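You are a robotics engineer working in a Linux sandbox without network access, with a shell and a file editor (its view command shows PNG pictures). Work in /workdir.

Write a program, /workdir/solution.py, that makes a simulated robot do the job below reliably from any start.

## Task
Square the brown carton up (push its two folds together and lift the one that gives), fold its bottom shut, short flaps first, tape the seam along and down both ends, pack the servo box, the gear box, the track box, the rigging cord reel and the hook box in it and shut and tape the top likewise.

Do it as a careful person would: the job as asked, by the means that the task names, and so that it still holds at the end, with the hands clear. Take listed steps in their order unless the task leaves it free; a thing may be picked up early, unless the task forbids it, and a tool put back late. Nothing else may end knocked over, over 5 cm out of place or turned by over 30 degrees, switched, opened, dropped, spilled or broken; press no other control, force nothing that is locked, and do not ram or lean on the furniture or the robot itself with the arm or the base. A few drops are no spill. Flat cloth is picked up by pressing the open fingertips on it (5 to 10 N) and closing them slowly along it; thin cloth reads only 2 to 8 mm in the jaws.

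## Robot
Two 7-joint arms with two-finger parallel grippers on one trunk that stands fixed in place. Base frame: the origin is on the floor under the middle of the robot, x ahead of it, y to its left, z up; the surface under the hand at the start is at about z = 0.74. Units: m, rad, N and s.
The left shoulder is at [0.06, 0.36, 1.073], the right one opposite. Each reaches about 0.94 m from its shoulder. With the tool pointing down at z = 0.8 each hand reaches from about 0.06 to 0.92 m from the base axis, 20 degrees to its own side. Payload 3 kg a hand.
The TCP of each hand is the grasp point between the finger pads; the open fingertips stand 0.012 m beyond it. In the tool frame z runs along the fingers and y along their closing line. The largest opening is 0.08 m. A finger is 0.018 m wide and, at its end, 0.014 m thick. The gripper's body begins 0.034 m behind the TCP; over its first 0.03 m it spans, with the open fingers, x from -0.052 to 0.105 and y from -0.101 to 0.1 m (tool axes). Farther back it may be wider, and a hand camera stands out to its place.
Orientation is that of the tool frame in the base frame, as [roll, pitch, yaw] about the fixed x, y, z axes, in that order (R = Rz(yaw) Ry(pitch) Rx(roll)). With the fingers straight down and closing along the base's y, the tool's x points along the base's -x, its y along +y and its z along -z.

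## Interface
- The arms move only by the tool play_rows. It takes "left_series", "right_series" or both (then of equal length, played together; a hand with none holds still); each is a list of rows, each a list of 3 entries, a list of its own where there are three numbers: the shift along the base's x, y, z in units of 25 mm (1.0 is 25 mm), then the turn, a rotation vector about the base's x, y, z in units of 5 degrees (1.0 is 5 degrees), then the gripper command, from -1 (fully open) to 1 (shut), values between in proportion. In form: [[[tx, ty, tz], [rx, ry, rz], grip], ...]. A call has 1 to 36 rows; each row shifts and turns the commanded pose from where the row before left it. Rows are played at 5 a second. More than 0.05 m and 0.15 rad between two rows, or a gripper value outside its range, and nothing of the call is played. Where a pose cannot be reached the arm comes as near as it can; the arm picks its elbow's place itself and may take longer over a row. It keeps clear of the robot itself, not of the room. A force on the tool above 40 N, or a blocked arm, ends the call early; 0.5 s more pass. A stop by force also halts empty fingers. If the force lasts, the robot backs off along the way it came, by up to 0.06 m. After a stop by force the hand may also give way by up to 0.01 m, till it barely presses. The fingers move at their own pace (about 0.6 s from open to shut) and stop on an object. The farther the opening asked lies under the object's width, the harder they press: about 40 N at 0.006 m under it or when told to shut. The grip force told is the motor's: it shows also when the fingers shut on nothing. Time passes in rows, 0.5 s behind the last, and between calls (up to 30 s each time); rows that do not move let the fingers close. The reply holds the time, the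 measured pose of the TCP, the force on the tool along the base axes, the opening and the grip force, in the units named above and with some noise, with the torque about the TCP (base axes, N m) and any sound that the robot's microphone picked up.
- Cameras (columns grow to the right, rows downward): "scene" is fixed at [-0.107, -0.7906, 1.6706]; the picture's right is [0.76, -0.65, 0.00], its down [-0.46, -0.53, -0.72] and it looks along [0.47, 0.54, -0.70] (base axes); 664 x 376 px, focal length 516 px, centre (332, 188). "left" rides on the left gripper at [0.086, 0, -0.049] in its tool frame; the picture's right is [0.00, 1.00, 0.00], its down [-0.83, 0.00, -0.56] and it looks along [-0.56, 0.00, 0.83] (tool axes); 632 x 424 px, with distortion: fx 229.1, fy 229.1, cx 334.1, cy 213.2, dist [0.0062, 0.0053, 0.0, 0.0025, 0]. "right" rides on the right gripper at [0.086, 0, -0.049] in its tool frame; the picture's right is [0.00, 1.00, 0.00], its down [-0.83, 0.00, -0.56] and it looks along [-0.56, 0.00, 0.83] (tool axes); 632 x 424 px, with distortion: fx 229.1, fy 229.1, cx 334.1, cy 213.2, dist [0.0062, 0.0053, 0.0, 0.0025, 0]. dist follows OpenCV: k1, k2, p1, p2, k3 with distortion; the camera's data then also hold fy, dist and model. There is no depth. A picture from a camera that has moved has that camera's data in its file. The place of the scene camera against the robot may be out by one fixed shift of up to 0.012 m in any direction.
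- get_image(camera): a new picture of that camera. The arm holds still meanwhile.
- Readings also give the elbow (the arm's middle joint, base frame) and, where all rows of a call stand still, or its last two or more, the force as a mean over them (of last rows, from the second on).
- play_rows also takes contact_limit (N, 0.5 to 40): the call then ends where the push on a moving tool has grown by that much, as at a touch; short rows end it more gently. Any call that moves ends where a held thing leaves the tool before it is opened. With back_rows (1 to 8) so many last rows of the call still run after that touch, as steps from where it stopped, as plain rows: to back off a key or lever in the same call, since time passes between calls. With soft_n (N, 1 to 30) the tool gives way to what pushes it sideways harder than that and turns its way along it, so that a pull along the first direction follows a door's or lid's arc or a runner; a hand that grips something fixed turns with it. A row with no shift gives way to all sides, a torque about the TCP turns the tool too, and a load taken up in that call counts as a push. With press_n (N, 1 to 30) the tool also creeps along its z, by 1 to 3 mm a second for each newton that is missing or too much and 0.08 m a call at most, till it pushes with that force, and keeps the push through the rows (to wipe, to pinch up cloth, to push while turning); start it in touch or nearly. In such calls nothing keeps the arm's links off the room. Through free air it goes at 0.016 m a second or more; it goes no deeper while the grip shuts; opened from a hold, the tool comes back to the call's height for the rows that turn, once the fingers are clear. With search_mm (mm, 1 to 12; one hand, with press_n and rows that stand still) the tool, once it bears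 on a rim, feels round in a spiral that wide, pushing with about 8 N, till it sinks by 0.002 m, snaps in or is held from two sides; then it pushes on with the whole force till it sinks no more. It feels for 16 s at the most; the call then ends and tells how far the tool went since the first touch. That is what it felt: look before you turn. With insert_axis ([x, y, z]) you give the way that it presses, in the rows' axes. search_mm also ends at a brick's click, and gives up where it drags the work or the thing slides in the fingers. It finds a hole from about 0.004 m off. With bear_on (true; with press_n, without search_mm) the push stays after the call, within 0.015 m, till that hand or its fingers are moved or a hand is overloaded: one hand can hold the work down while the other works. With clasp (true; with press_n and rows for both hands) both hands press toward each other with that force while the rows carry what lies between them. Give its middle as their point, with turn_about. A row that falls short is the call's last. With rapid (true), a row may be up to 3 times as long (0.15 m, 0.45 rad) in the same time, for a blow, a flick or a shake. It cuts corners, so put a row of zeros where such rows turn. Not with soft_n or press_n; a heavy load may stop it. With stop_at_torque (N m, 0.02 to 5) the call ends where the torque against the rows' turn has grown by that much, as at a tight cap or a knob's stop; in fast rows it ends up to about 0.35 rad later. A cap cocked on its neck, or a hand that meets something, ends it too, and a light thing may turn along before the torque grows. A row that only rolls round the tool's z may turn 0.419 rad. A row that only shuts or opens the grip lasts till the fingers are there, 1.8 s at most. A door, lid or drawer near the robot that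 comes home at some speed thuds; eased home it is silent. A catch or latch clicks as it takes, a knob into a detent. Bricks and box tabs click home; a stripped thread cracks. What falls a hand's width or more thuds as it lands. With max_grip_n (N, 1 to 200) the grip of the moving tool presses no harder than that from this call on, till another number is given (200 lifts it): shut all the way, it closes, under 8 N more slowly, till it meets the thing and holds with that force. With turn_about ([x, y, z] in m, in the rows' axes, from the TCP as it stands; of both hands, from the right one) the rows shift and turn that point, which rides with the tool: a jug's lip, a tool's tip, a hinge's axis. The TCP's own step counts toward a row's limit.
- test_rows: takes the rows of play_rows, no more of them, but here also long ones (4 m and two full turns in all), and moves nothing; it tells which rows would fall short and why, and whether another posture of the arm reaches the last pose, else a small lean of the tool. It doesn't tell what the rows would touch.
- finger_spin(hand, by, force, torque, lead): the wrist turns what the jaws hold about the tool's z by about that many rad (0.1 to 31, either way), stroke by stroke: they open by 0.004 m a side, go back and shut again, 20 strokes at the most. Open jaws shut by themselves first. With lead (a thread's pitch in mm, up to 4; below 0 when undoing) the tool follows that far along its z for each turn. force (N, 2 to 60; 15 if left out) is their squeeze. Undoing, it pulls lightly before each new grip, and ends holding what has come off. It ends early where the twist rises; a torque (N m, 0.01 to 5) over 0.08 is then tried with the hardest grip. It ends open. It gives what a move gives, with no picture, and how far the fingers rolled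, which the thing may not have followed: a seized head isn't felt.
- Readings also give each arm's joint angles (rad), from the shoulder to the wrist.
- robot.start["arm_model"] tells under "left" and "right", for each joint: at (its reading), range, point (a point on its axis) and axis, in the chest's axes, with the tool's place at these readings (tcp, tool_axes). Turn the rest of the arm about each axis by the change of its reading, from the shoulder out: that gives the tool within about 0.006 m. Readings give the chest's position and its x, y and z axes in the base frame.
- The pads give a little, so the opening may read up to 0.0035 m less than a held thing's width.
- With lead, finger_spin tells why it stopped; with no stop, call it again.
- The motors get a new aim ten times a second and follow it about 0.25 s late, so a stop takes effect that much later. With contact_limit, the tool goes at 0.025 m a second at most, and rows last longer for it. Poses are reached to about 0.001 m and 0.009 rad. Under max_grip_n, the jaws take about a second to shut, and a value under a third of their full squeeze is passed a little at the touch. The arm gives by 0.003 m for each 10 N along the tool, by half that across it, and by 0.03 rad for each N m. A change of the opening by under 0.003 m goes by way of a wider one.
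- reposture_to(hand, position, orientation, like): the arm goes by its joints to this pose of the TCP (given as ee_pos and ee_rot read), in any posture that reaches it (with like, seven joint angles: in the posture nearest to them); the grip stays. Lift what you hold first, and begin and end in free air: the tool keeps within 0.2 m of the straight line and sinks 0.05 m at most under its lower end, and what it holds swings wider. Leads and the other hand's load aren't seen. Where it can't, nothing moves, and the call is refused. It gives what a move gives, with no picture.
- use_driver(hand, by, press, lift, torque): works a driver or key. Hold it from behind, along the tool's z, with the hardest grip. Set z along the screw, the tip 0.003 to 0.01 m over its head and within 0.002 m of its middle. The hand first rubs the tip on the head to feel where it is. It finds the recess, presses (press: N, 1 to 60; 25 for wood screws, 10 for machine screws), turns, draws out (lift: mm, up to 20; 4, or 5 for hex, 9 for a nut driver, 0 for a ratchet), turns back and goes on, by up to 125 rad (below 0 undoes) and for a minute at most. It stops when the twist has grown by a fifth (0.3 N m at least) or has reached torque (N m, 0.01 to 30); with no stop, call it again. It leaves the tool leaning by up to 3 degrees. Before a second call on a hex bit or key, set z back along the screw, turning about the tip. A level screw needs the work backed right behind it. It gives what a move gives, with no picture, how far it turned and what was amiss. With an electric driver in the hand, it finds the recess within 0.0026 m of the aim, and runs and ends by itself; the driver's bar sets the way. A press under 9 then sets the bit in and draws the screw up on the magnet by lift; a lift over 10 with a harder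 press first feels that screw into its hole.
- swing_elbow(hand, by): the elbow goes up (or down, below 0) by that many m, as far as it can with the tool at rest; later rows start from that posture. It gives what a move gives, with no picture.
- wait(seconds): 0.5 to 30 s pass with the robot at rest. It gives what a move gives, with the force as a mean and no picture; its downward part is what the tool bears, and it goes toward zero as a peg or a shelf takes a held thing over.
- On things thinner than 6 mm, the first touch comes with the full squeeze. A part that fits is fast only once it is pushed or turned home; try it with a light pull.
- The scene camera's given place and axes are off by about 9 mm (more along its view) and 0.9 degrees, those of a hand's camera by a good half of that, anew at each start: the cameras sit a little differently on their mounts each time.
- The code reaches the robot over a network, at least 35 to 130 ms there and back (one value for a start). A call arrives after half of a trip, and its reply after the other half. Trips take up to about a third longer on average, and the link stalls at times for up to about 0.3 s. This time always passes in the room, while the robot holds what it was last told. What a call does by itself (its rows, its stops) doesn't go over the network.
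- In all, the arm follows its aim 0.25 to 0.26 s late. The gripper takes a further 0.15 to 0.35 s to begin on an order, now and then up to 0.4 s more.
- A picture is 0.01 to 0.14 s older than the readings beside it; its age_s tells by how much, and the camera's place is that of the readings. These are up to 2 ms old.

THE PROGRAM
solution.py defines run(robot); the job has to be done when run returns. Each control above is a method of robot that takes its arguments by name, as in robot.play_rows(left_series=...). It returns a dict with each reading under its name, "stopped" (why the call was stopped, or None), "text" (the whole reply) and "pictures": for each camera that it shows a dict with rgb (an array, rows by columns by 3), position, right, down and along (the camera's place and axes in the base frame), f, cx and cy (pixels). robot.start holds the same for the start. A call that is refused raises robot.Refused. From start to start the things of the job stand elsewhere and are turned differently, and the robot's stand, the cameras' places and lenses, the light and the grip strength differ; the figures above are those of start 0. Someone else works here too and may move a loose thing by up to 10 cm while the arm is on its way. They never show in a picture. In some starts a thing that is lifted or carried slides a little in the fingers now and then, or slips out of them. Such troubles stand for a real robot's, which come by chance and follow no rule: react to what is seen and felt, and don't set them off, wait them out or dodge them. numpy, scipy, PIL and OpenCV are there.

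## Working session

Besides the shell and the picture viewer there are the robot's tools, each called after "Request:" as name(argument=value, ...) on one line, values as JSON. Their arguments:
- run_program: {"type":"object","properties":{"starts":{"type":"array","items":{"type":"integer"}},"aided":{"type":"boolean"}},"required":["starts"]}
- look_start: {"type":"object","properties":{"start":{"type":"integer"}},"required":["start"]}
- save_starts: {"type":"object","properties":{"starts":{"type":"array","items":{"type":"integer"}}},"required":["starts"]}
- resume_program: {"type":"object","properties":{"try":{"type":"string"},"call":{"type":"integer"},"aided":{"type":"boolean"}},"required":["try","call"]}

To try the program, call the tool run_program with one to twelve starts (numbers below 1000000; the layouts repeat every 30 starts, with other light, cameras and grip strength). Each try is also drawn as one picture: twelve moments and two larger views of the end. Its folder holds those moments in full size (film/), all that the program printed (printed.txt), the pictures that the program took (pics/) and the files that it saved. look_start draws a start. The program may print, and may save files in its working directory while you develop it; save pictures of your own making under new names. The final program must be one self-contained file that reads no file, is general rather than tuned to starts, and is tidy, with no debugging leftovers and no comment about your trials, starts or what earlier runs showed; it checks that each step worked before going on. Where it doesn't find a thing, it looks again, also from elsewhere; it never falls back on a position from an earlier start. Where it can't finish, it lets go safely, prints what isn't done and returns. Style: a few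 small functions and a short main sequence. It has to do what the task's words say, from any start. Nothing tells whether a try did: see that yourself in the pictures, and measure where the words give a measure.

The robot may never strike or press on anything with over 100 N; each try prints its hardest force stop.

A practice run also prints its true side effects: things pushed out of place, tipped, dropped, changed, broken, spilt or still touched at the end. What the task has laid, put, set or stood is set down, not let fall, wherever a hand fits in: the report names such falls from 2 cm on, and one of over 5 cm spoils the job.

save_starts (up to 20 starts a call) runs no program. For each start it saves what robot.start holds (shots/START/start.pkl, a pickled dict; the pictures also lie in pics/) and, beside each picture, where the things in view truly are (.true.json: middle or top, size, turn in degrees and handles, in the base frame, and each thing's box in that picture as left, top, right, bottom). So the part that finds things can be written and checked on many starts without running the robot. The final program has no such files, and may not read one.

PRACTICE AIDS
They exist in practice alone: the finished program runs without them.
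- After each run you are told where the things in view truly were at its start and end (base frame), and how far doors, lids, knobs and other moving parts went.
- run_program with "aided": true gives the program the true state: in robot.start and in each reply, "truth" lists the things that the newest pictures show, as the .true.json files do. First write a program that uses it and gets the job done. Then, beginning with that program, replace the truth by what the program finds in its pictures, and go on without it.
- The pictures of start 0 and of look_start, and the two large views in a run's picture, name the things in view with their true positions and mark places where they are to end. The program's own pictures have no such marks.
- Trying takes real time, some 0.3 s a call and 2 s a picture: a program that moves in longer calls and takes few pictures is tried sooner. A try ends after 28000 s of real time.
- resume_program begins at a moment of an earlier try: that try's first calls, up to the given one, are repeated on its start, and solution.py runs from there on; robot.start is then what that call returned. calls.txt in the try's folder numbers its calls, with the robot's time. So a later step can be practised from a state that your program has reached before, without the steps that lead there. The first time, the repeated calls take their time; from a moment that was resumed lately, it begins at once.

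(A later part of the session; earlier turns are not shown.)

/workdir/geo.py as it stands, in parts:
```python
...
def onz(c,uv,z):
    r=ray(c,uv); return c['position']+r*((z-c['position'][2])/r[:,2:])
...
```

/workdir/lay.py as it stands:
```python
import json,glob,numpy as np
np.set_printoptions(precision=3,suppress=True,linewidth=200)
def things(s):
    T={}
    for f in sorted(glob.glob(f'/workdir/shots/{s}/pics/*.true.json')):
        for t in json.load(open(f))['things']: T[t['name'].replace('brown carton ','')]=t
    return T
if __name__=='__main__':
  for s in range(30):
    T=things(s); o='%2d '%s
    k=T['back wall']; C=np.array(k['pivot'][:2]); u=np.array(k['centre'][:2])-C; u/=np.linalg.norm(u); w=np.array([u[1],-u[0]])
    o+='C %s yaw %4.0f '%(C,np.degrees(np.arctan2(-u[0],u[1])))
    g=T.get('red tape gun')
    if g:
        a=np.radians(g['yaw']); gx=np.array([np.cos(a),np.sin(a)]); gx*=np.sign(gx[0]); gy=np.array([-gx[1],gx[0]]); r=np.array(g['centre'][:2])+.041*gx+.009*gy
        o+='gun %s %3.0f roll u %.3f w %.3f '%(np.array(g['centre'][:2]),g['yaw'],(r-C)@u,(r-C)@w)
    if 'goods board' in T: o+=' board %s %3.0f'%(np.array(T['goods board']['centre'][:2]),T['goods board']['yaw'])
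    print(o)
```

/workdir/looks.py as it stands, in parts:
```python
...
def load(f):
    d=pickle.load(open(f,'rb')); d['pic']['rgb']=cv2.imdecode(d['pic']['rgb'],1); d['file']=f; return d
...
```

```bash
cd /workdir; for s in 22 0; do d=runs/044_start$s; echo "== $d"; cat $(find $d -name log.txt) | cut -c1-260 | sed -n '/gun 0/,$p' | grep -v '   near'; done
```

```text
== runs/044_start22
[gun 0.0218 43N] t=186 [0.515, -0.107, 0.856] -155.0 90 rW=89 L [-0.4, -0.8, -0.6] R [0.8, -0.2, -4.8]
  TXT t=189 ['left hand out of reach, approached as far as the arm can: row 11 (row 11: the arm is stretched; short by 0.007 m and 0.0 rad)'] 
LOOK roof [ 0.545 -0.172  0.856] 25 moved [-0.001 -0.004] bB=48 bW=91 fB=49 lB=87 lW=89 rB=87 rW=89
[astride] t=196 [0.515, -0.107, 0.856] -155.0 90 bB=89 bW=90 fB=90 lB=90 rB=90 rW=90 L [-0.1, -0.9, 11.4] R [-0.2, -0.6, -3.6]
    bear 0.6 [-0.1169 -0.002  -0.0533] F [-0.4 -0.2 -0.4] T 0.03 0.0218 
    bear 3.7 [-0.1161 -0.0016 -0.0523] F [-3.2 -0.7  1. ] T -0.58 0.0218 
    bear 4.5 [-0.1158 -0.0015 -0.0524] F [-5.1 -0.1  0.1] T -0.73 0.0218 
    far [-0.1126 -0.0026 -0.0004] F [-2.4 -0.3  4.2] T -0.44 0.0218 heard: rip, rip
    top [-0.0712  0.0006  0.009 ] F [-0.6 -0.1  7.6] T -0.01 0.0218 heard: rip
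    top [ 0.0859 -0.0018  0.0092] F [-0.6 -0.2  8.2] T -0.31 0.0218 heard: rip, rip, rip, rip, ripheard: rip
[sideways] t=233 [0.515, -0.107, 0.856] -155.0 90 bB=90 bW=90 fB=90 lB=90 lW=90 rB=90 rW=90 L [-1.6, 0.7, 11.9] R [-1.0, 0.7, 4.3]
    top [0.0972 0.     0.0089] F [0.  0.  8.2] T -0.15 0.0218 
    corner [ 0.1199 -0.003  -0.008 ] F [-0.   0.5 -0.3] T 0.26 0.0218 
    bear 0.2 [ 0.1162 -0.0035 -0.0079] F [-0.1  0.3  0.1] T 0.28 0.0218 
    bear 0.5 [ 0.1128 -0.0026 -0.0081] F [ 0.8 -1.1  0.2] T 0.33 0.0218 
    bear 4.3 [ 0.1124 -0.0026 -0.0098] F [ 3.6 -0.5 -0.4] T 0.86 0.0218 heard: rip
    lean 50 [ 0.1118 -0.0008 -0.0574] F [ 4.  -0.1  0.3] T 0.78 0.0218 
    lean 46 [ 0.1118 -0.001  -0.0578] F [3.3 0.4 0.5] T 0.78 0.0218 
  TXT t=256 ['heard: snap'] 
    lean 42 [ 0.1119 -0.0017 -0.0574] F [3.  1.1 0. ] T 0.79 0.0218 heard: snap
    lean 38 [ 0.1139 -0.0015 -0.0574] F [ 3.9  0.7 -1. ] T 1.05 0.0218 
    lean 34 [ 0.1148 -0.002  -0.0565] F [6.5 0.  2.3] T 1.14 0.0218 
    away [-0.0004 -0.2221  0.1011] F [0.5 0.3 0.6] T 0.27 0.0218 
[gun down] t=272 [0.515, -0.107, 0.856] -155.0 90  L [0.2, -0.4, 0.3] R [1.4, 0.1, -0.9]
LOOK shut [ 0.546 -0.171  0.856] 25 moved [0.001 0.001] bB=90 bW=90 fB=90 lB=90 lW=90 rB=90 rW=90
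[clamp] t=292 [0.514, -0.106, 0.856] -155.0 90 rW=90 L [0.2, 0.3, -0.1] R [-0.2, -0.1, -0.1]
[carried] t=301 [0.539, -0.116, 0.844] -89.0 90  L [0.2, 0.2, -0.2] R [-0.3, -0.8, -0.2]
[down] t=302 [0.539, -0.116, 0.844] -91.0 90  L [1.5, 0.2, 1.0] R [0.1, -1.3, -0.3]
LOOK open [ 0.579  -0.187   0.7875] -90 moved [0.0424 0.0031] 
LOOK gear box [0.605 0.045 0.746] 85 moved [ 0.0234 -0.0399] 
[good 0.0494] t=324 [0.539, -0.116, 0.844] -90.0 90 rW=90 L [0.0, -0.4, -0.6] R [0.7, -0.3, 0.3]
  TXT t=328 ['stopped in row 7 (left hand): the force on the tool passed its limit at 50 N (the readings are from after the stop); the commanded pose is now the measured one'] stopped in row 7 (left hand): the force on the tool passed its limit at 50 N (the re
TROUBLE stopped in row 7 (left hand): the force on the tool passed its limit at 50 N (the readings are from after the stop); the commanded pose is now the measured one
[end] t=328 [0.559, -0.21, 0.844] -109.0 90 bB=90 bW=90 fB=90 lB=90 lW=90 rB=90 rW=90 L [-1.6, 0.7, 4.1] R [0.9, -0.8, 0.0]
== runs/044_start0
[gun 0.0218 40N] t=178 [0.455, -0.052, 0.856] -155.0 90 rW=90 L [0.1, -0.1, 0.5] R [0.2, -1.0, -4.0]
LOOK roof [ 0.485 -0.117  0.856] 25 moved [-0.001 -0.003] bB=48 bW=90 fB=47 lB=87 lW=90 rB=87 rW=90
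[astride] t=188 [0.454, -0.051, 0.856] -155.0 90 bB=89 bW=90 fB=90 lB=90 rB=90 rW=90 L [-0.4, -0.6, 10.6] R [-0.2, 0.4, -4.9]
    bear 1.8 [-0.116  -0.0007 -0.0542] F [-2.7  0.5 -0.1] T -0.25 0.0218 
    bear 4.1 [-0.1155 -0.0003 -0.0531] F [-3.8  0.  -0.2] T -0.70 0.0218 
    far [-0.115  -0.0004 -0.0025] F [-4.2 -1.   0.1] T -0.68 0.0218 heard: rip, rip
    top [-0.0712 -0.0001  0.0121] F [-0.1  0.4  8.2] T 0.05 0.0218 heard: rip
    top [ 0.0821 -0.0006  0.0126] F [-0.  -0.2  8.3] T -0.25 0.0218 heard: rip, rip, rip, rip, rip
[sideways] t=223 [0.454, -0.051, 0.856] -155.0 90 bB=90 bW=90 fB=90 lB=90 lW=90 rB=90 rW=90 L [-1.5, 0.3, 14.2] R [0.4, 0.1, 2.9]
    top [0.0968 0.0007 0.0123] F [-0.9 -0.6  8.5] T -0.22 0.0218 heard: rip
    corner [ 0.121   0.0005 -0.0083] F [ 0.6 -0.9  0. ] T 0.32 0.0218 
    bear -0.4 [ 0.117   0.0001 -0.0087] F [ 0.7 -0.6  0.3] T 0.26 0.0218 
    bear 4.1 [ 0.1156  0.0003 -0.0098] F [5.3 0.8 0.3] T 0.89 0.0218 heard: rip
    lean 50 [ 0.1147 -0.0001 -0.0581] F [ 3.3  0.2 -0.5] T 0.76 0.0218 
    lean 46 [ 0.1147  0.001  -0.0568] F [ 2.2  0.1 -0.3] T 0.75 0.0218 
  TXT t=243 ['heard: snap'] 
    lean 42 [ 0.115  -0.0001 -0.0569] F [4.5 0.1 0.1] T 0.71 0.0218 heard: snap
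    lean 38 [ 0.116  -0.0005 -0.0567] F [4.6 0.7 1.5] T 0.79 0.0218 
    lean 34 [ 0.1171 -0.0009 -0.0553] F [ 9.  -1.   5.1] T 0.94 0.0218 
    away [ 0.002  -0.2178  0.0987] F [-0.1  0.5  0.7] T 0.31 0.0218 
[gun down] t=258 [0.455, -0.051, 0.856] -155.0 90  L [0.0, -0.4, 0.6] R [-0.2, -0.2, 1.2]
LOOK shut [ 0.485 -0.116  0.856] 25 moved [0.    0.001] bB=90 bW=90 fB=90 lB=90 lW=90 rB=90 rW=90
[clamp] t=278 [0.455, -0.05, 0.856] -155.0 90 rW=90 L [-2.7, 4.5, 1.9] R [2.3, -4.0, -0.1]
[carried] t=287 [0.483, -0.063, 0.791] 0.0 90 rW=90 L [0.4, 6.7, 0.3] R [0.3, -7.5, 0.4]
[down] t=289 [0.483, -0.063, 0.787] 0.0 90 rW=90 L [0.4, 4.1, 2.5] R [0.5, -6.5, 3.5]
LOOK open [ 0.483  -0.134   0.7875] 0 moved [-0.0005  0.001 ] 
LOOK gear box [0.421 0.091 0.746] 84 moved [-0.0225 -0.049 ] 
[good 0.0493] t=309 [0.483, -0.063, 0.787] 0.0 90 rW=90 L [0.4, 0.0, -0.3] R [0.3, 0.2, 0.5]
[slot] t=313 [0.483, -0.063, 0.787] 0.0 90 rW=90 L [0.3, 0.7, -0.5] R [0.0, 0.4, -0.7]
  TXT t=315 ['heard: thud'] 
LOOK open [ 0.483  -0.134   0.7875] 0 moved [0. 0.] 
LOOK servo box [0.422 0.191 0.746] 93 moved [-0.0215  0.051 ] 
[good 0.0434] t=331 [0.483, -0.063, 0.787] 0.0 90  L [0.2, -0.1, -0.3] R [0.7, -0.2, -0.7]
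[slot] t=336 [0.483, -0.063, 0.787] 0.0 90 rW=90 L [-0.1, 0.6, -0.8] R [-0.5, 0.8, -0.1]
LOOK open [ 0.483  -0.134   0.7875] 0 moved [0. 0.] 
LOOK track box [0.332 0.184 0.746] 86 moved [-0.1115  0.044 ] 
[good 0.0355] t=353 [0.483, -0.063, 0.787] 0.0 90  L [-0.1, 0.0, -0.6] R [1.2, 0.9, 0.4]
[slot] t=358 [0.483, -0.063, 0.787] 0.0 90  L [0.9, 1.0, 0.2] R [0.2, 0.0, -0.8]
  TXT t=360 ['heard: thud'] 
LOOK open [ 0.483  -0.134   0.7875] 0 moved [0. 0.] 
LOOK hook box [0.508 0.124 0.746] 95 moved [ 0.0645 -0.016 ] 
[good 0.0335] t=376 [0.483, -0.063, 0.787] 0.0 90 rW=90 L [-0.8, 0.5, -1.4] R [0.2, 0.1, -0.4]
  TXT t=378 ['heard: thud', 'stopped in row 10 (left hand): the held thing left the tool; the commanded pose is now the measured one'] stopped in row 10 (left hand): the held thing left the tool; the commanded pose is now the measured one
TROUBLE stopped in row 10 (left hand): the held thing left the tool; the commanded pose is now the measured one
[end] t=378 [0.483, -0.063, 0.787] 0.0 90 bB=90 bW=90 fB=90 lW=90 rB=90 rW=90 L [-0.5, -1.5, -0.9] R [0.7, -2.0, -0.8]
```

```bash
cd /workdir; cat looks.py mont.py geo.py; ls v | head -100; cat shots/0/pics/000_scene.true.json | head -c 3500
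```

```text
import pickle,glob,cv2,numpy as np
def load(f):
    d=pickle.load(open(f,'rb')); d['pic']['rgb']=cv2.imdecode(d['pic']['rgb'],1); d['file']=f; return d
def every(pat='*'):
    for f in sorted(glob.glob('/workdir/runs/%s/look*.pkl'%pat)): yield load(f)
import sys,cv2,numpy as np
# usage: mont.py out cols scale files...
out,cols,sc=sys.argv[1],int(sys.argv[2]),float(sys.argv[3])
ims=[]
for f in sys.argv[4:]:
    flip=f.endswith('@'); f=f.rstrip('@')
    im=cv2.imread(f)
    if flip: im=im[::-1,::-1].copy()
    im=cv2.resize(im,None,fx=sc,fy=sc,interpolation=cv2.INTER_CUBIC if sc>1 else cv2.INTER_AREA)
    cv2.putText(im,f.split('/')[-1][:-4],(4,14),0,0.5,(0,255,255),1)
    ims.append(im)
H=max(i.shape[0] for i in ims);W=max(i.shape[1] for i in ims)
ims=[cv2.copyMakeBorder(i,0,H-i.shape[0],0,W-i.shape[1],0) for i in ims]
while len(ims)%cols: ims.append(np.zeros_like(ims[0]))
cv2.imwrite(out,np.vstack([np.hstack(ims[i:i+cols]) for i in range(0,len(ims),cols)]))
import numpy as np, cv2, json
def load(f):
    f=f[:-4] if f.endswith('.png') else f
    c=json.load(open(f+'.json')); c={k:(np.array(v) if isinstance(v,list) else v) for k,v in c.items()}
    c['rgb']=cv2.imread(f+'.png')[:,:,::-1]; return c
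def project(c,P):
    d=np.asarray(P,float)-c['position']; z=d@c['along']; x=d@c['right']/z; y=d@c['down']/z
    if 'dist' in c:
        k1,k2,p1,p2,k3=c['dist']; r2=x*x+y*y; k=1+k1*r2+k2*r2**2+k3*r2**3
        x,y=x*k+2*p1*x*y+p2*(r2+2*x*x), y*k+p1*(r2+2*y*y)+2*p2*x*y
    return np.stack([c['cx']+c['f']*x, c['cy']+c.get('fy',c['f'])*y],-1)
def ray(c,uv):
    K=np.array([[c['f'],0,c['cx']],[0,c.get('fy',c['f']),c['cy']],[0,0,1]])
    n=cv2.undistortPoints(np.array(uv,float).reshape(-1,1,2),K,np.array(c.get('dist',np.zeros(5)),float)).reshape(-1,2)
    return n[:,:1]*c['right']+n[:,1:]*c['down']+c['along']
def onz(c,uv,z):
    r=ray(c,uv); return c['position']+r*((z-c['position'][2])/r[:,2:])
def ortho(c,x0,x1,y0,y1,z,res=0.0003,grid=0.01):
    xs=np.arange(x1,x0,-res); ys=np.arange(y1,y0,-res)
    P=np.stack(list(np.meshgrid(xs,ys,indexing='ij'))+[np.full((len(xs),len(ys)),z)],-1)
    uv=project(c,P).astype(np.float32)
    im=cv2.remap(np.ascontiguousarray(c['rgb'][:,:,::-1]),uv[...,0],uv[...,1],cv2.INTER_CUBIC)
    if grid:
        o=im.copy()
        for x in np.arange(np.ceil(x0/grid),x1/grid)*grid:
            r=int(round((x1-x)/res)); cv2.line(o,(0,r),(im.shape[1],r),(255,255,0),1); cv2.putText(im,'%.2f'%x,(0,r),0,.4,(0,0,0),1)
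        for y in np.arange(np.ceil(y0/grid),y1/grid)*grid:
            r=int(round((y1-y)/res)); cv2.line(o,(r,0),(r,im.shape[0]),(255,255,0),1); cv2.putText(im,'%d'%round(y*100),(r,12),0,.4,(0,0,0),1)
        im=cv2.addWeighted(im,.75,o,.25,0)
    return im
a.png
b.png
m.png
{"time_s": 0.0, "things": [{"name": "brown carton", "centre": [0.423, -0.085, 0.742], "size": [0.2, 0.091, 0.004], "yaw": -81.0, "tilt": 0, "foot_top_z": [0.74, 0.743]}, {"name": "servo box", "centre": [0.422, 0.191, 0.759], "size": [0.062, 0.044, 0.026], "yaw": -87.0, "tilt": 0, "foot_top_z": [0.746, 0.772], "box": [243, 145, 265, 163]}, {"name": "brown carton inside", "top": [0.384, -0.091, 0.813], "size": [0.188, 0.128], "yaw": -81.0}, {"name": "gear box", "centre": [0.421, 0.091, 0.758], "size": [0.056, 0.05, 0.024], "yaw": -96.0, "tilt": 0, "foot_top_z": [0.746, 0.77], "box": [258, 158, 286, 183]}, {"name": "track box", "centre": [0.332, 0.184, 0.76], "size": [0.084, 0.036, 0.028], "yaw": -94.0, "tilt": 0, "foot_top_z": [0.746, 0.774], "box": [210, 156, 238, 181]}, {"name": "rigging cord reel", "centre": [0.331, 0.082, 0.76], "size": [0.044, 0.044, 0.028], "yaw": 89.0, "tilt": 0, "foot_top_z": [0.746, 0.774], "box": [236, 177, 254, 197]}, {"name": "hook box", "centre": [0.508, 0.124, 0.761], "size": [0.07, 0.034, 0.03], "yaw": -85.0, "tilt": 0, "foot_top_z": [0.746, 0.776], "box": [277, 137, 304, 161]}, {"name": "blue bench towel", "centre": [0.445, 0.39, 0.756], "corners": [[0.369, 0.348, 0.757], [0.478, 0.295, 0.765], [0.556, 0.426, 0.743], [0.494, 0.541, 0.741]], "top_z": 0.792}, {"name": "goods board", "centre": [0.417, 0.141, 0.743], "size": [0.2, 0.27, 0.006], "yaw": -91.0, "tilt": 0, "foot_top_z": [0.74, 0.746], "box": [203, 128, 322, 210]}, {"name": "yellow duster", "centre": [0.585, 0.358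, 0.756], "corners": [[0.486, 0.293, 0.744], [0.499, 0.245, 0.757], [0.677, 0.455, 0.758], [0.616, 0.446, 0.741]], "top_z": 0.788, "box": [272, 97, 282, 126]}, {"name": "brown carton back wall", "centre": [0.446, -0.223, 0.751], "moves": "turns", "axis": [-0.99, -0.16, 0.0], "pivot": [0.462, -0.322, 0.749], "now": 178.0, "shut_open": [90.0, 0.0], "box": [314, 205, 406, 271]}, {"name": "brown carton back top flap", "centre": [0.526, -0.21, 0.751], "handles": [[0.553, -0.206, 0.751]], "moves": "turns", "axis": [-0.16, 0.99, 0.0], "pivot": [0.491, -0.216, 0.751], "now": 0.0, "shut_open": [90.0, 0.0], "box": [340, 190, 422, 245]}, {"name": "brown carton back bottom flap", "centre": [0.365, -0.236, 0.751], "handles": [[0.344, -0.272, 0.751]], "moves": "turns", "axis": [0.16, -0.99, 0.0], "pivot": [0.401, -0.23, 0.751], "now": 0.0, "shut_open": [90.0, 0.0], "box": [295, 227, 381, 291]}, {"name": "brown carton front top flap", "centre": [0.504, -0.072, 0.742], "handles": [[0.531, -0.068, 0.742]], "moves": "turns", "axis": [0.16, -0.99, 0.0], "pivot": [0.469, -0.078, 0.742], "now": 0.0, "shut_open": [90.0, 0.0]}, {"name": "leaflet", "centre": [0.75, -0.175, 0.873], "size": [0.42, 0.193, 0.265], "yaw": -90.0, "tilt": 0, "foot_top_z": [0.74, 1.005], "box": [351, 53, 537, 234]}, {"name": "brown carton left top flap", "centre": [0.495, -0.043, 0.748], "handles": [[0.522, -0.038, 0.748]], "moves": "turns", "axis": [-0.16, 0.99, -0.03], "pivot": [0.46, -0.048, 0.748], "now": 0.0, "shut_open": [90.0, 0.0], "box": [298, 169, 355, 205]}]}
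```

View /workdir/runs/044_start28/film.png

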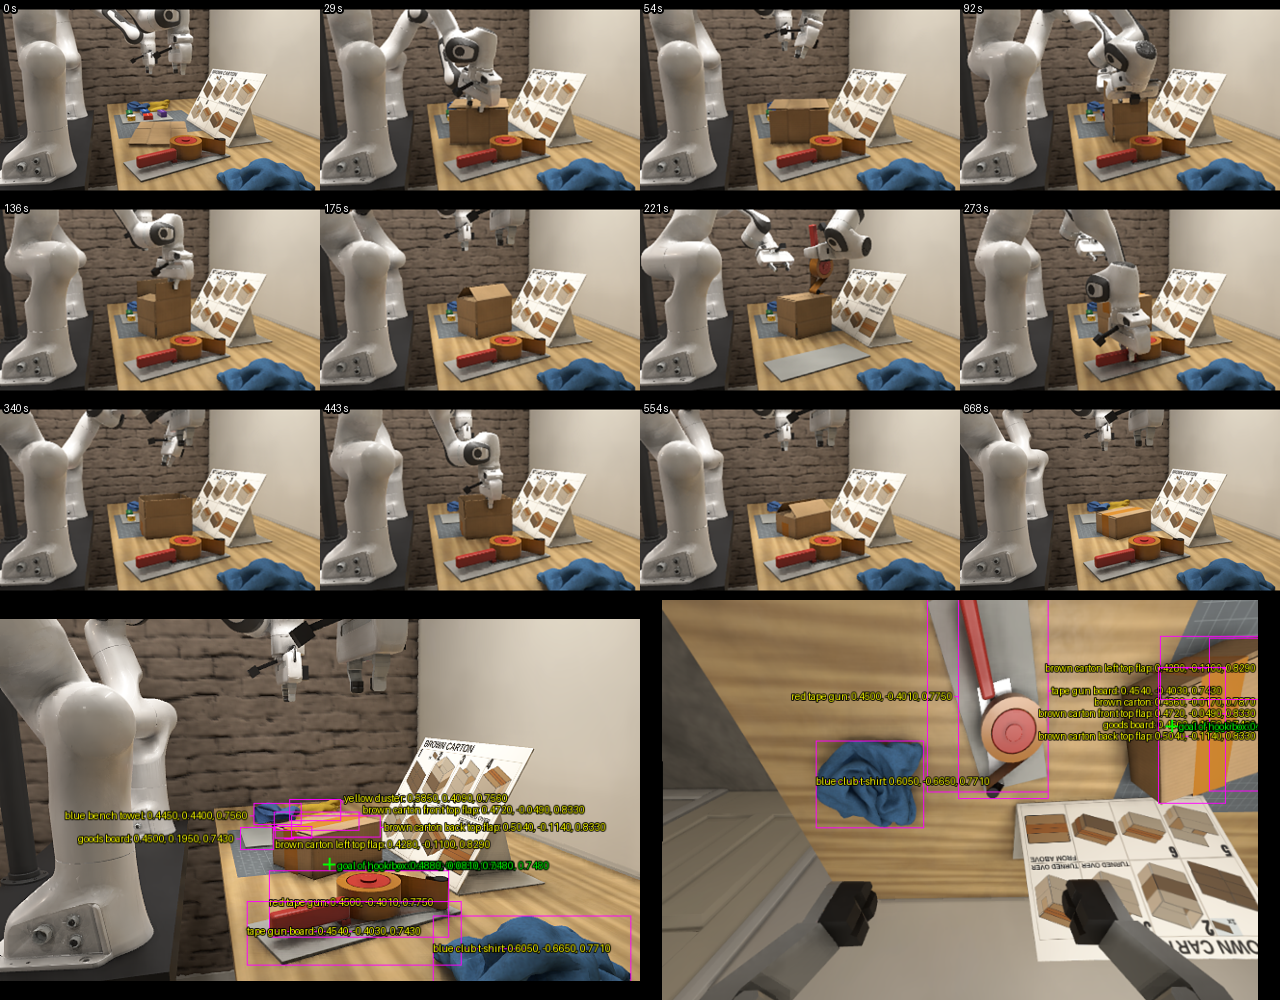

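```bash
cd /workdir; python3 - <<'E'
import cv2,numpy as np
from looks import *
d=load('runs/044_start28/look01.pkl'); im=d['pic']['rgb'][::-1,::-1,::-1]
cv2.imwrite('v/a.png',cv2.resize(im,None,fx=2,fy=2,interpolation=cv2.INTER_CUBIC))
E
python3 mont.py v/m.png 2 1 runs/044_start12/film/11* runs/044_start26/film/11* runs/044_start9/film/11* runs/044_start20/film/11*
```

```text
(no output)
```

View /workdir/v/a.png

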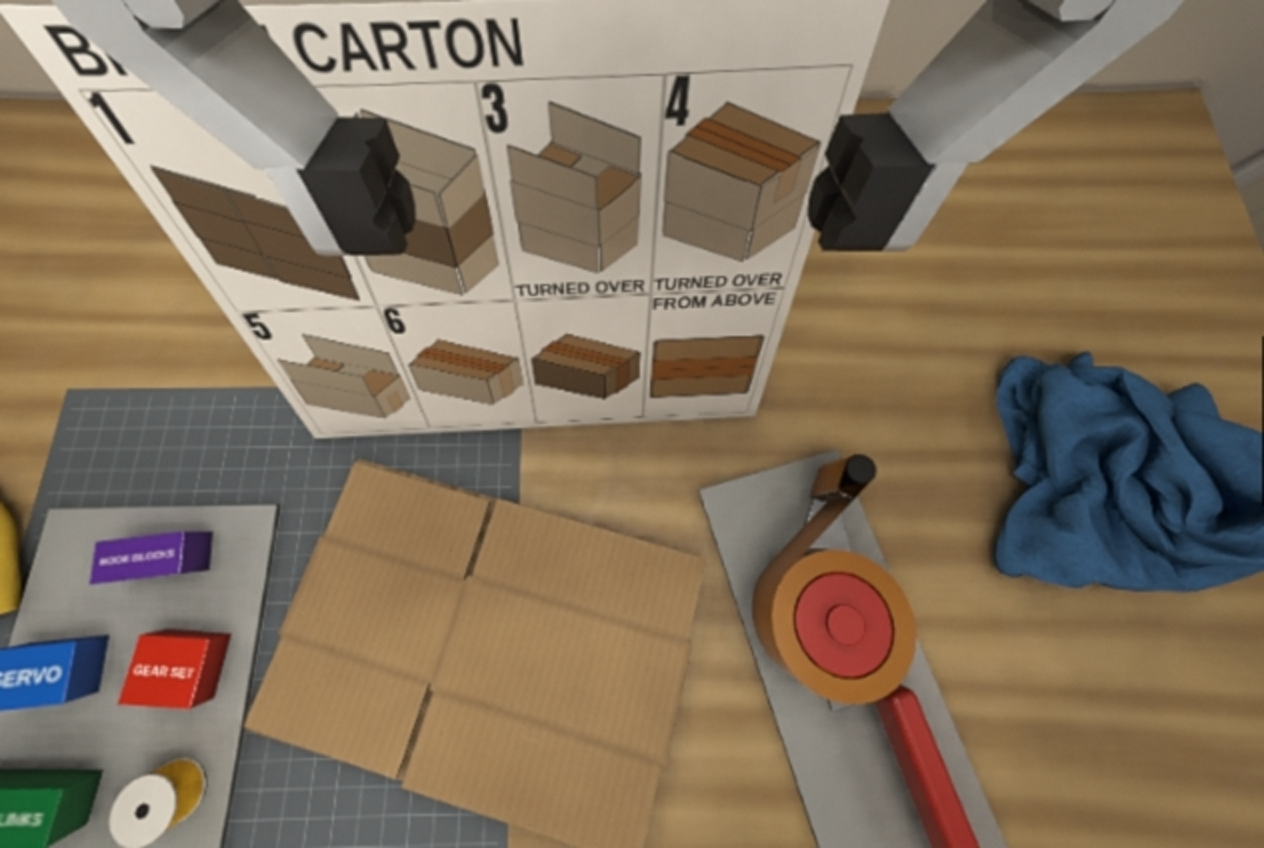

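View /workdir/v/m.png

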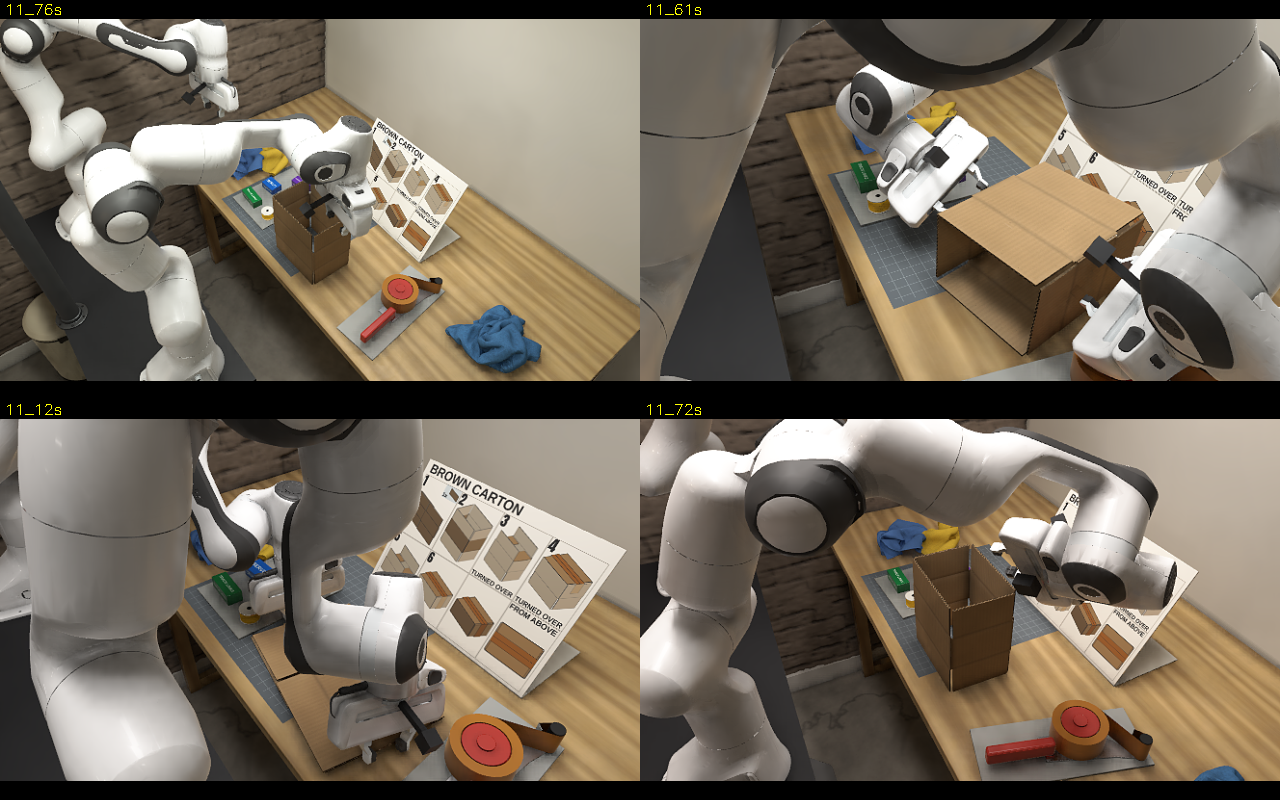

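```bash
cd /workdir; tail -5 runs/044_start12/calls.txt | cut -c1-600; cat runs/044_start12/printed.txt | tail -30 | cut -c1-300; cat ik.py; cat lay2.py
```

```text
23 59.8 s play_rows
24 63.6 s play_rows
25 65.6 s play_rows
26 67.6 s play_rows
27 75.8 s play_rows
import numpy as np, pickle
from scipy.spatial.transform import Rotation as Rot
np.set_printoptions(precision=3, suppress=True, linewidth=170)
X,Y,Z=np.eye(3)
def V(*a): return np.array(a,float)
def unit(v): return np.asarray(v,float)/np.linalg.norm(v)
def rot(axis,deg): return Rot.from_rotvec(unit(axis)*np.radians(deg)).as_matrix()
def frame(z,x):
    z=unit(z); x=unit(x-z*np.dot(x,z)); return np.column_stack([x,np.cross(z,x),z])
def sind(a): return np.sin(np.radians(a))
def cosd(a): return np.cos(np.radians(a))
DOWN=frame(-Z,-X)
S=pickle.load(open('/workdir/shots/3/start.pkl','rb')); CH=V(0,0,1.073)
def rod(a,t):
    K=np.array([[0,-a[2],a[1]],[a[2],0,-a[0]],[-a[1],a[0],0]]); return np.eye(3)+np.sin(t)*K+(1-np.cos(t))*K@K
class Arm:
    def __init__(s,h):
        m=S['arm_model'][h]; s.at=V(*m['at']); s.ax=[unit(a) for a in m['axis']]; s.pt=np.array(m['point'])+CH
        s.lo,s.hi=np.array(m['range']).T; s.tcp=V(*m['tcp'])+CH; s.R0=Rot.from_matrix(np.array(m['tool_axes']).T).as_matrix()
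    def fk(s,q):
        R=np.eye(3); t=np.zeros(3); A=[];P=[]
        for i in range(7):
            A.append(R@s.ax[i]); P.append(R@s.pt[i]+t)
            Ri=rod(s.ax[i],q[i]-s.at[i]); t=t+R@(s.pt[i]-Ri@s.pt[i]); R=R@Ri
        return R@s.tcp+t,R@s.R0,np.array(A),np.array(P)
    def ik(s,p,R,q,n=25):
        q=q.copy()
        for it in range(n):
            p0,R0,A,P=s.fk(q); e=np.r_[p-p0,.3*Rot.from_matrix(R@R0.T).as_rotvec()]
            J=np.vstack([np.cross(A,p0-P).T,.3*A.T])
            g=-.03*(q-s.at)*V(1,0,1,0,.3,0,0)+.15*(np.exp(-(q-s.lo)/.15)-np.exp(-(s.hi-q)/.15))
            Ji=J.T@np.linalg.inv(J@J.T+1e-4*np.eye(6))
            dq=Ji@e+(np.eye(7)-Ji@J)@g*(it<n-4)
            q=np.clip(q+dq/max(1,np.abs(dq).max()/.3),s.lo,s.hi)
        p0,R0,A,P=s.fk(q)
        return q,np.linalg.norm(p-p0)+.3*Rot.from_matrix(R@R0.T).magnitude(),P
    def path(s,way,q=None,show=True,step=.2):
        q=s.at.copy() if q is None else q; worst=9
        for k,(p,R) in enumerate(way):
            p0,R0,_,_=s.fk(q); rv=Rot.from_matrix(R@R0.T).as_rotvec()
            n=int(max(np.linalg.norm(rv)/step,np.linalg.norm(p-p0)/.08))+1
            for f in np.arange(1,n+1)/n:
                q,e,P=s.ik(p0+(p-p0)*f,Rot.from_rotvec(rv*f).as_matrix()@R0,q,25 if f==1 else 8)
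            mg=np.minimum(q-s.lo,s.hi-q); worst=min(worst,mg.min() if e<.003 else -e)
            if show: print(k,'q',q,'err %.3f'%e,'marg %.2f j%d'%(mg.min(),mg.argmin()+1),'elb',P[3],'wr',P[4])
        return q,worst
L,Rr=Arm('left'),Arm('right')
from lay import *
G=['servo box','gear box','track box','rigging cord reel','hook box']
for s in range(30):
    T=things(s)
    k=T['back wall']; C=np.array(k['pivot'][:2]); u=np.array(k['centre'][:2])-C; u/=np.linalg.norm(u); w=np.array([u[1],-u[0]])
    c=C+u*.24
    def corners(t):
        a=np.radians(t['yaw']); x=np.array([np.cos(a),np.sin(a)]); y=np.array([-x[1],x[0]])
        return [np.array(t['centre'][:2])+i*x*t['size'][0]/2+j*y*t['size'][1]/2 for i in(-1,1) for j in(-1,1)]
    P=[((p-c)@u,(p-c)@w) for n in G if n in T for p in corners(T[n])]
    near=min(P) if P else None
    o='%2d c %s yaw %3.0f goods(%d) nearest u %.3f w %.3f'%(s,c,np.degrees(np.arctan2(-u[0],u[1])),len(P)//4,*(near or (0,0)))
    if 'goods board' in T: o+=' board u %.3f'%min((p-c)@u for p in corners(T['goods board']))
    g=T.get('red tape gun')
    if g:
        a=np.radians(g['yaw']); gx=np.array([np.cos(a),np.sin(a)]); gx*=np.sign(gx[0]); gy=np.array([-gx[1],gx[0]]); r=np.array(g['centre'][:2])+.041*gx+.009*gy
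        o+=' | roll u %.3f w %.3f gun %s'%((r-c)@u,(r-c)@w,np.array(g['centre'][:2]))
    for n in T:
        if 'leaflet' in n: o+=' leaf %s'%np.array(T[n]['centre'][:2])
    print(o)
```

View /workdir/runs/044_start12/film.png

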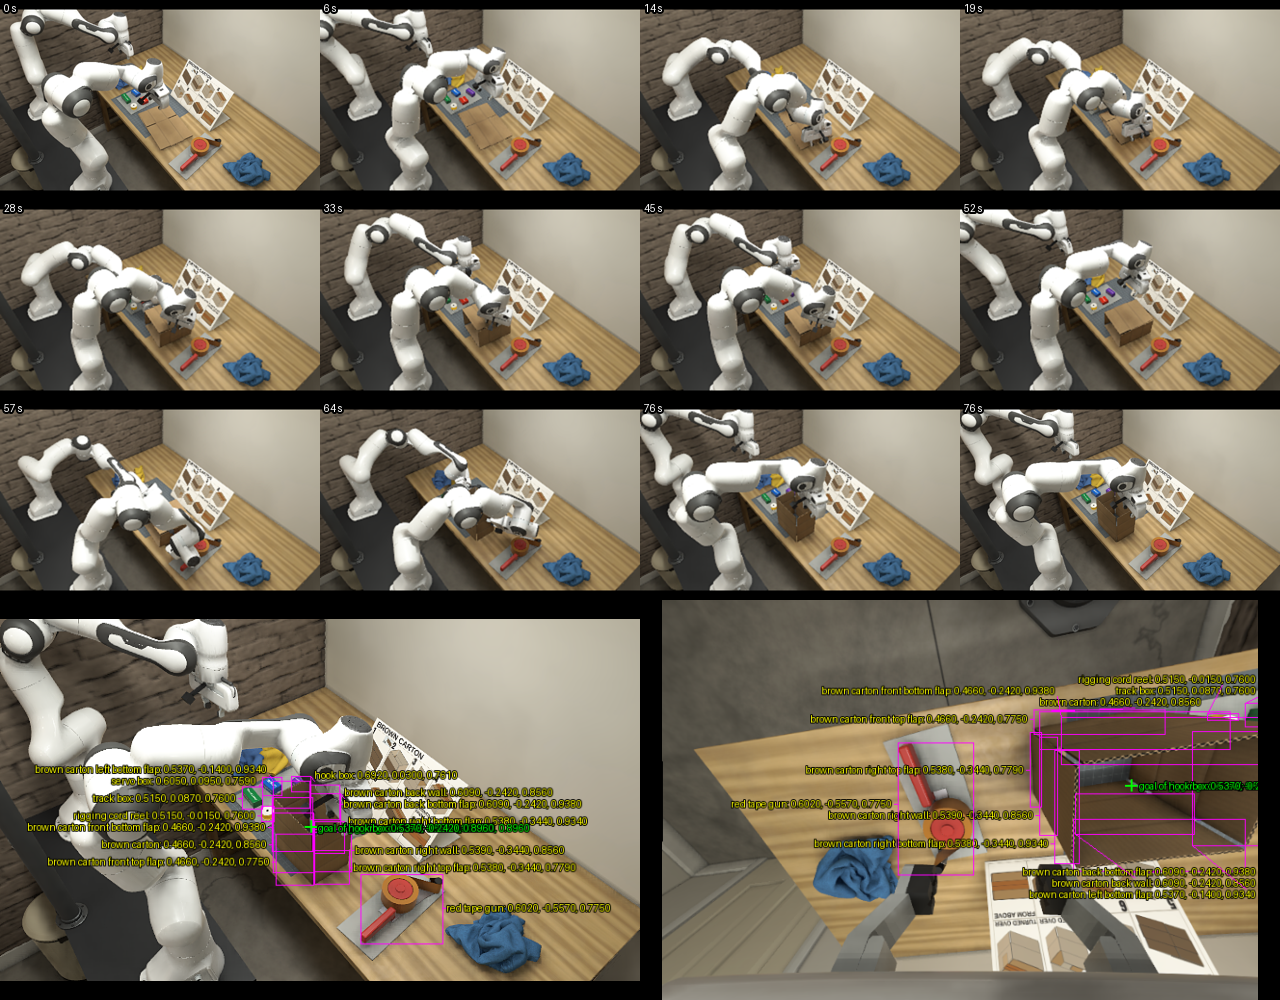

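```bash
cd /workdir; cat lay.py; python3 lay2.py; python3 mont.py v/m.png 2 1 shots/12/pics/000_scene.png shots/12/pics/000_left.png shots/0/pics/000_scene.png shots/0/pics/000_left.png
```

```text
import json,glob,numpy as np
np.set_printoptions(precision=3,suppress=True,linewidth=200)
def things(s):
    T={}
    for f in sorted(glob.glob(f'/workdir/shots/{s}/pics/*.true.json')):
        for t in json.load(open(f))['things']: T[t['name'].replace('brown carton ','')]=t
    return T
if __name__=='__main__':
  for s in range(30):
    T=things(s); o='%2d '%s
    k=T['back wall']; C=np.array(k['pivot'][:2]); u=np.array(k['centre'][:2])-C; u/=np.linalg.norm(u); w=np.array([u[1],-u[0]])
    o+='C %s yaw %4.0f '%(C,np.degrees(np.arctan2(-u[0],u[1])))
    g=T.get('red tape gun')
    if g:
        a=np.radians(g['yaw']); gx=np.array([np.cos(a),np.sin(a)]); gx*=np.sign(gx[0]); gy=np.array([-gx[1],gx[0]]); r=np.array(g['centre'][:2])+.041*gx+.009*gy
        o+='gun %s %3.0f roll u %.3f w %.3f '%(np.array(g['centre'][:2]),g['yaw'],(r-C)@u,(r-C)@w)
    if 'goods board' in T: o+=' board %s %3.0f'%(np.array(T['goods board']['centre'][:2]),T['goods board']['yaw'])
    print(o)
 0 c [ 0.424 -0.085] yaw   9 goods(5) nearest u 0.141 w 0.042 board u 0.102 leaf [ 0.75  -0.175]
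 1 c [ 0.424 -0.077] yaw   1 goods(5) nearest u 0.141 w -0.035 board u 0.118 leaf [ 0.746 -0.184]
 2 c [ 0.426 -0.094] yaw   2 goods(5) nearest u 0.147 w 0.037
 3 c [ 0.478 -0.088] yaw   1 goods(5) nearest u 0.152 w -0.117 board u 0.129
 4 c [ 0.472 -0.142] yaw  -3 goods(5) nearest u 0.135 w -0.115 board u 0.113 | roll u -0.340 w 0.097 gun [ 0.508 -0.496] leaf [ 0.788 -0.23 ]
 5 c [ 0.491 -0.187] yaw  -4 goods(5) nearest u 0.137 w -0.182 board u 0.118 leaf [ 0.75  -0.275]
 6 c [ 0.483 -0.191] yaw  -4 goods(5) nearest u 0.141 w -0.113 board u 0.122 | roll u -0.330 w 0.078 gun [ 0.498 -0.539]
 7 c [ 0.483 -0.188] yaw  -1 goods(5) nearest u 0.141 w -0.036
 8 c [ 0.479 -0.094] yaw -14 goods(5) nearest u 0.120 w -0.169
 9 c [ 0.435 -0.179] yaw -10 goods(5) nearest u 0.124 w -0.115 board u 0.101 leaf [ 0.75  -0.275]
10 c [ 0.524 -0.136] yaw  -6 goods(5) nearest u 0.140 w -0.097 board u 0.119
11 c [ 0.505 -0.143] yaw  -3 goods(5) nearest u 0.148 w -0.170 board u 0.129 | roll u -0.338 w 0.014 gun [ 0.461 -0.491] leaf [ 0.754 -0.221]
12 c [ 0.605 -0.191] yaw -10 goods(5) nearest u 0.133 w -0.136 board u 0.111
13 c [ 0.494 -0.091] yaw   6 goods(5) nearest u 0.141 w 0.057 board u 0.108 leaf [ 0.8   -0.175]
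14 c [ 0.56 -0.19] yaw  16 goods(5) nearest u 0.140 w 0.060 | roll u -0.349 w -0.050 gun [ 0.569 -0.548]
15 c [ 0.431 -0.084] yaw   6 goods(5) nearest u 0.143 w 0.047 board u 0.115 leaf [ 0.75  -0.175]
16 c [ 0.512 -0.081] yaw   2 goods(5) nearest u 0.146 w 0.020 | roll u -0.389 w 0.034 gun [ 0.517 -0.479]
17 c [ 0.554 -0.091] yaw  -2 goods(5) nearest u 0.137 w -0.125 | roll u -0.366 w 0.055 gun [ 0.552 -0.459]
18 c [ 0.541 -0.181] yaw  12 goods(5) nearest u 0.135 w 0.067 board u 0.093
19 c [ 0.499 -0.191] yaw  -1 goods(5) nearest u 0.139 w -0.124 board u 0.119
20 c [ 0.609 -0.191] yaw   2 goods(5) nearest u 0.145 w -0.107
21 c [ 0.502 -0.134] yaw -10 goods(5) nearest u 0.129 w -0.120
22 c [ 0.584 -0.139] yaw  22 goods(5) nearest u 0.123 w 0.189
23 c [ 0.465 -0.141] yaw  12 goods(5) nearest u 0.147 w 0.025 board u 0.107
24 c [ 0.507 -0.094] yaw -14 goods(5) nearest u 0.101 w -0.200 leaf [ 0.75  -0.175]
25 c [ 0.573 -0.188] yaw   6 goods(5) nearest u 0.139 w 0.036 board u 0.108
26 c [ 0.518 -0.042] yaw  15 goods(5) nearest u 0.158 w 0.029 board u 0.111
27 c [ 0.482 -0.142] yaw -12 goods(5) nearest u 0.133 w -0.114 board u 0.111 leaf [ 0.8   -0.225]
28 c [ 0.489 -0.033] yaw -17 goods(5) nearest u 0.098 w -0.182 board u 0.072 leaf [ 0.751 -0.137]
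29 c [ 0.43  -0.085] yaw  -0 goods(5) nearest u 0.138 w 0.034 board u 0.115 leaf [ 0.75  -0.175]
```

View /workdir/v/m.png

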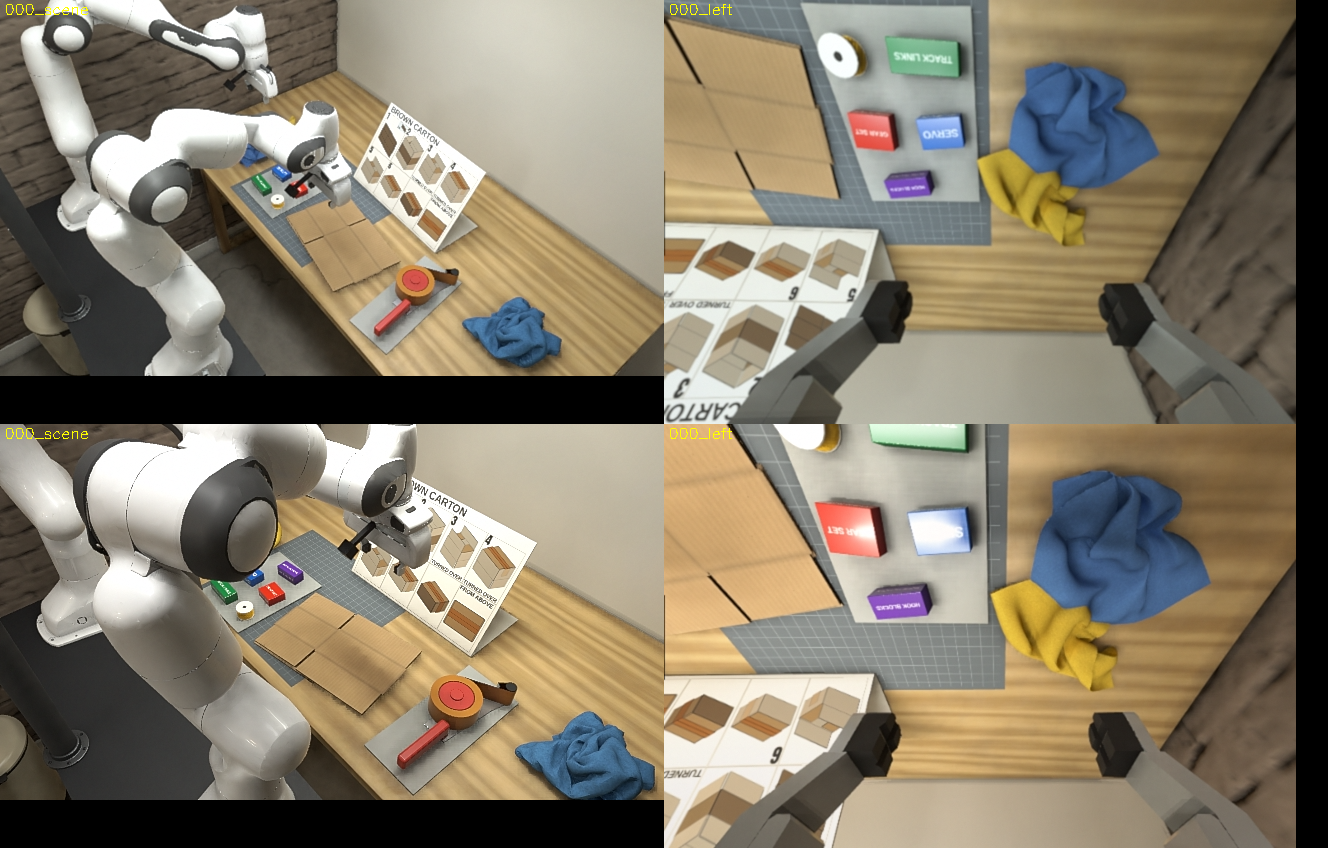

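```bash
cd /workdir; ls runs/044_start14/film; cat runs/044_start14/printed.txt | head; sed -n '60,80p' runs/044_start14/calls.txt; python3 - <<'E'
from geo import *
c=load('shots/12/pics/000_left'); print(onz(c,[[631,25],[476,275],[300,333]],0.74))
c=load('shots/12/pics/000_scene'); print(onz(c,[[338,70],[200,165],[660,300]],0.74))
E
python3 mont.py v/m.png 2 1 runs/044_start14/film/0[6789]*
```

```text
00_0s.png
01_17s.png
02_38s.png
03_57s.png
04_79s.png
05_117s.png
06_132s.png
07_156s.png
08_188s.png
09_223s.png
10_266s.png
11_300s.png
60 150.6 s play_rows
61 151.4 s play_rows
62 152.2 s play_rows
63 155.0 s play_rows
64 156.4 s play_rows
65 161.1 s wait
66 163.8 s play_rows
67 168.4 s play_rows
68 171.2 s play_rows
69 171.3 s get_image
70 172.9 s play_rows
71 174.3 s play_rows
72 176.5 s play_rows
73 177.9 s play_rows
74 179.9 s play_rows
75 183.5 s play_rows
76 183.6 s get_image
77 187.7 s play_rows
78 190.7 s play_rows
79 194.7 s play_rows
80 196.1 s play_rows
[[0.4798826  0.54083662 0.74      ]
 [0.93141416 0.51713419 0.74      ]
 [1.19028234 0.08100287 0.74      ]]
[[ 1.22407871  0.54390365  0.74      ]
 [ 0.42183012  0.34308846  0.74      ]
 [ 1.19129352 -0.98624527  0.74      ]]
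```

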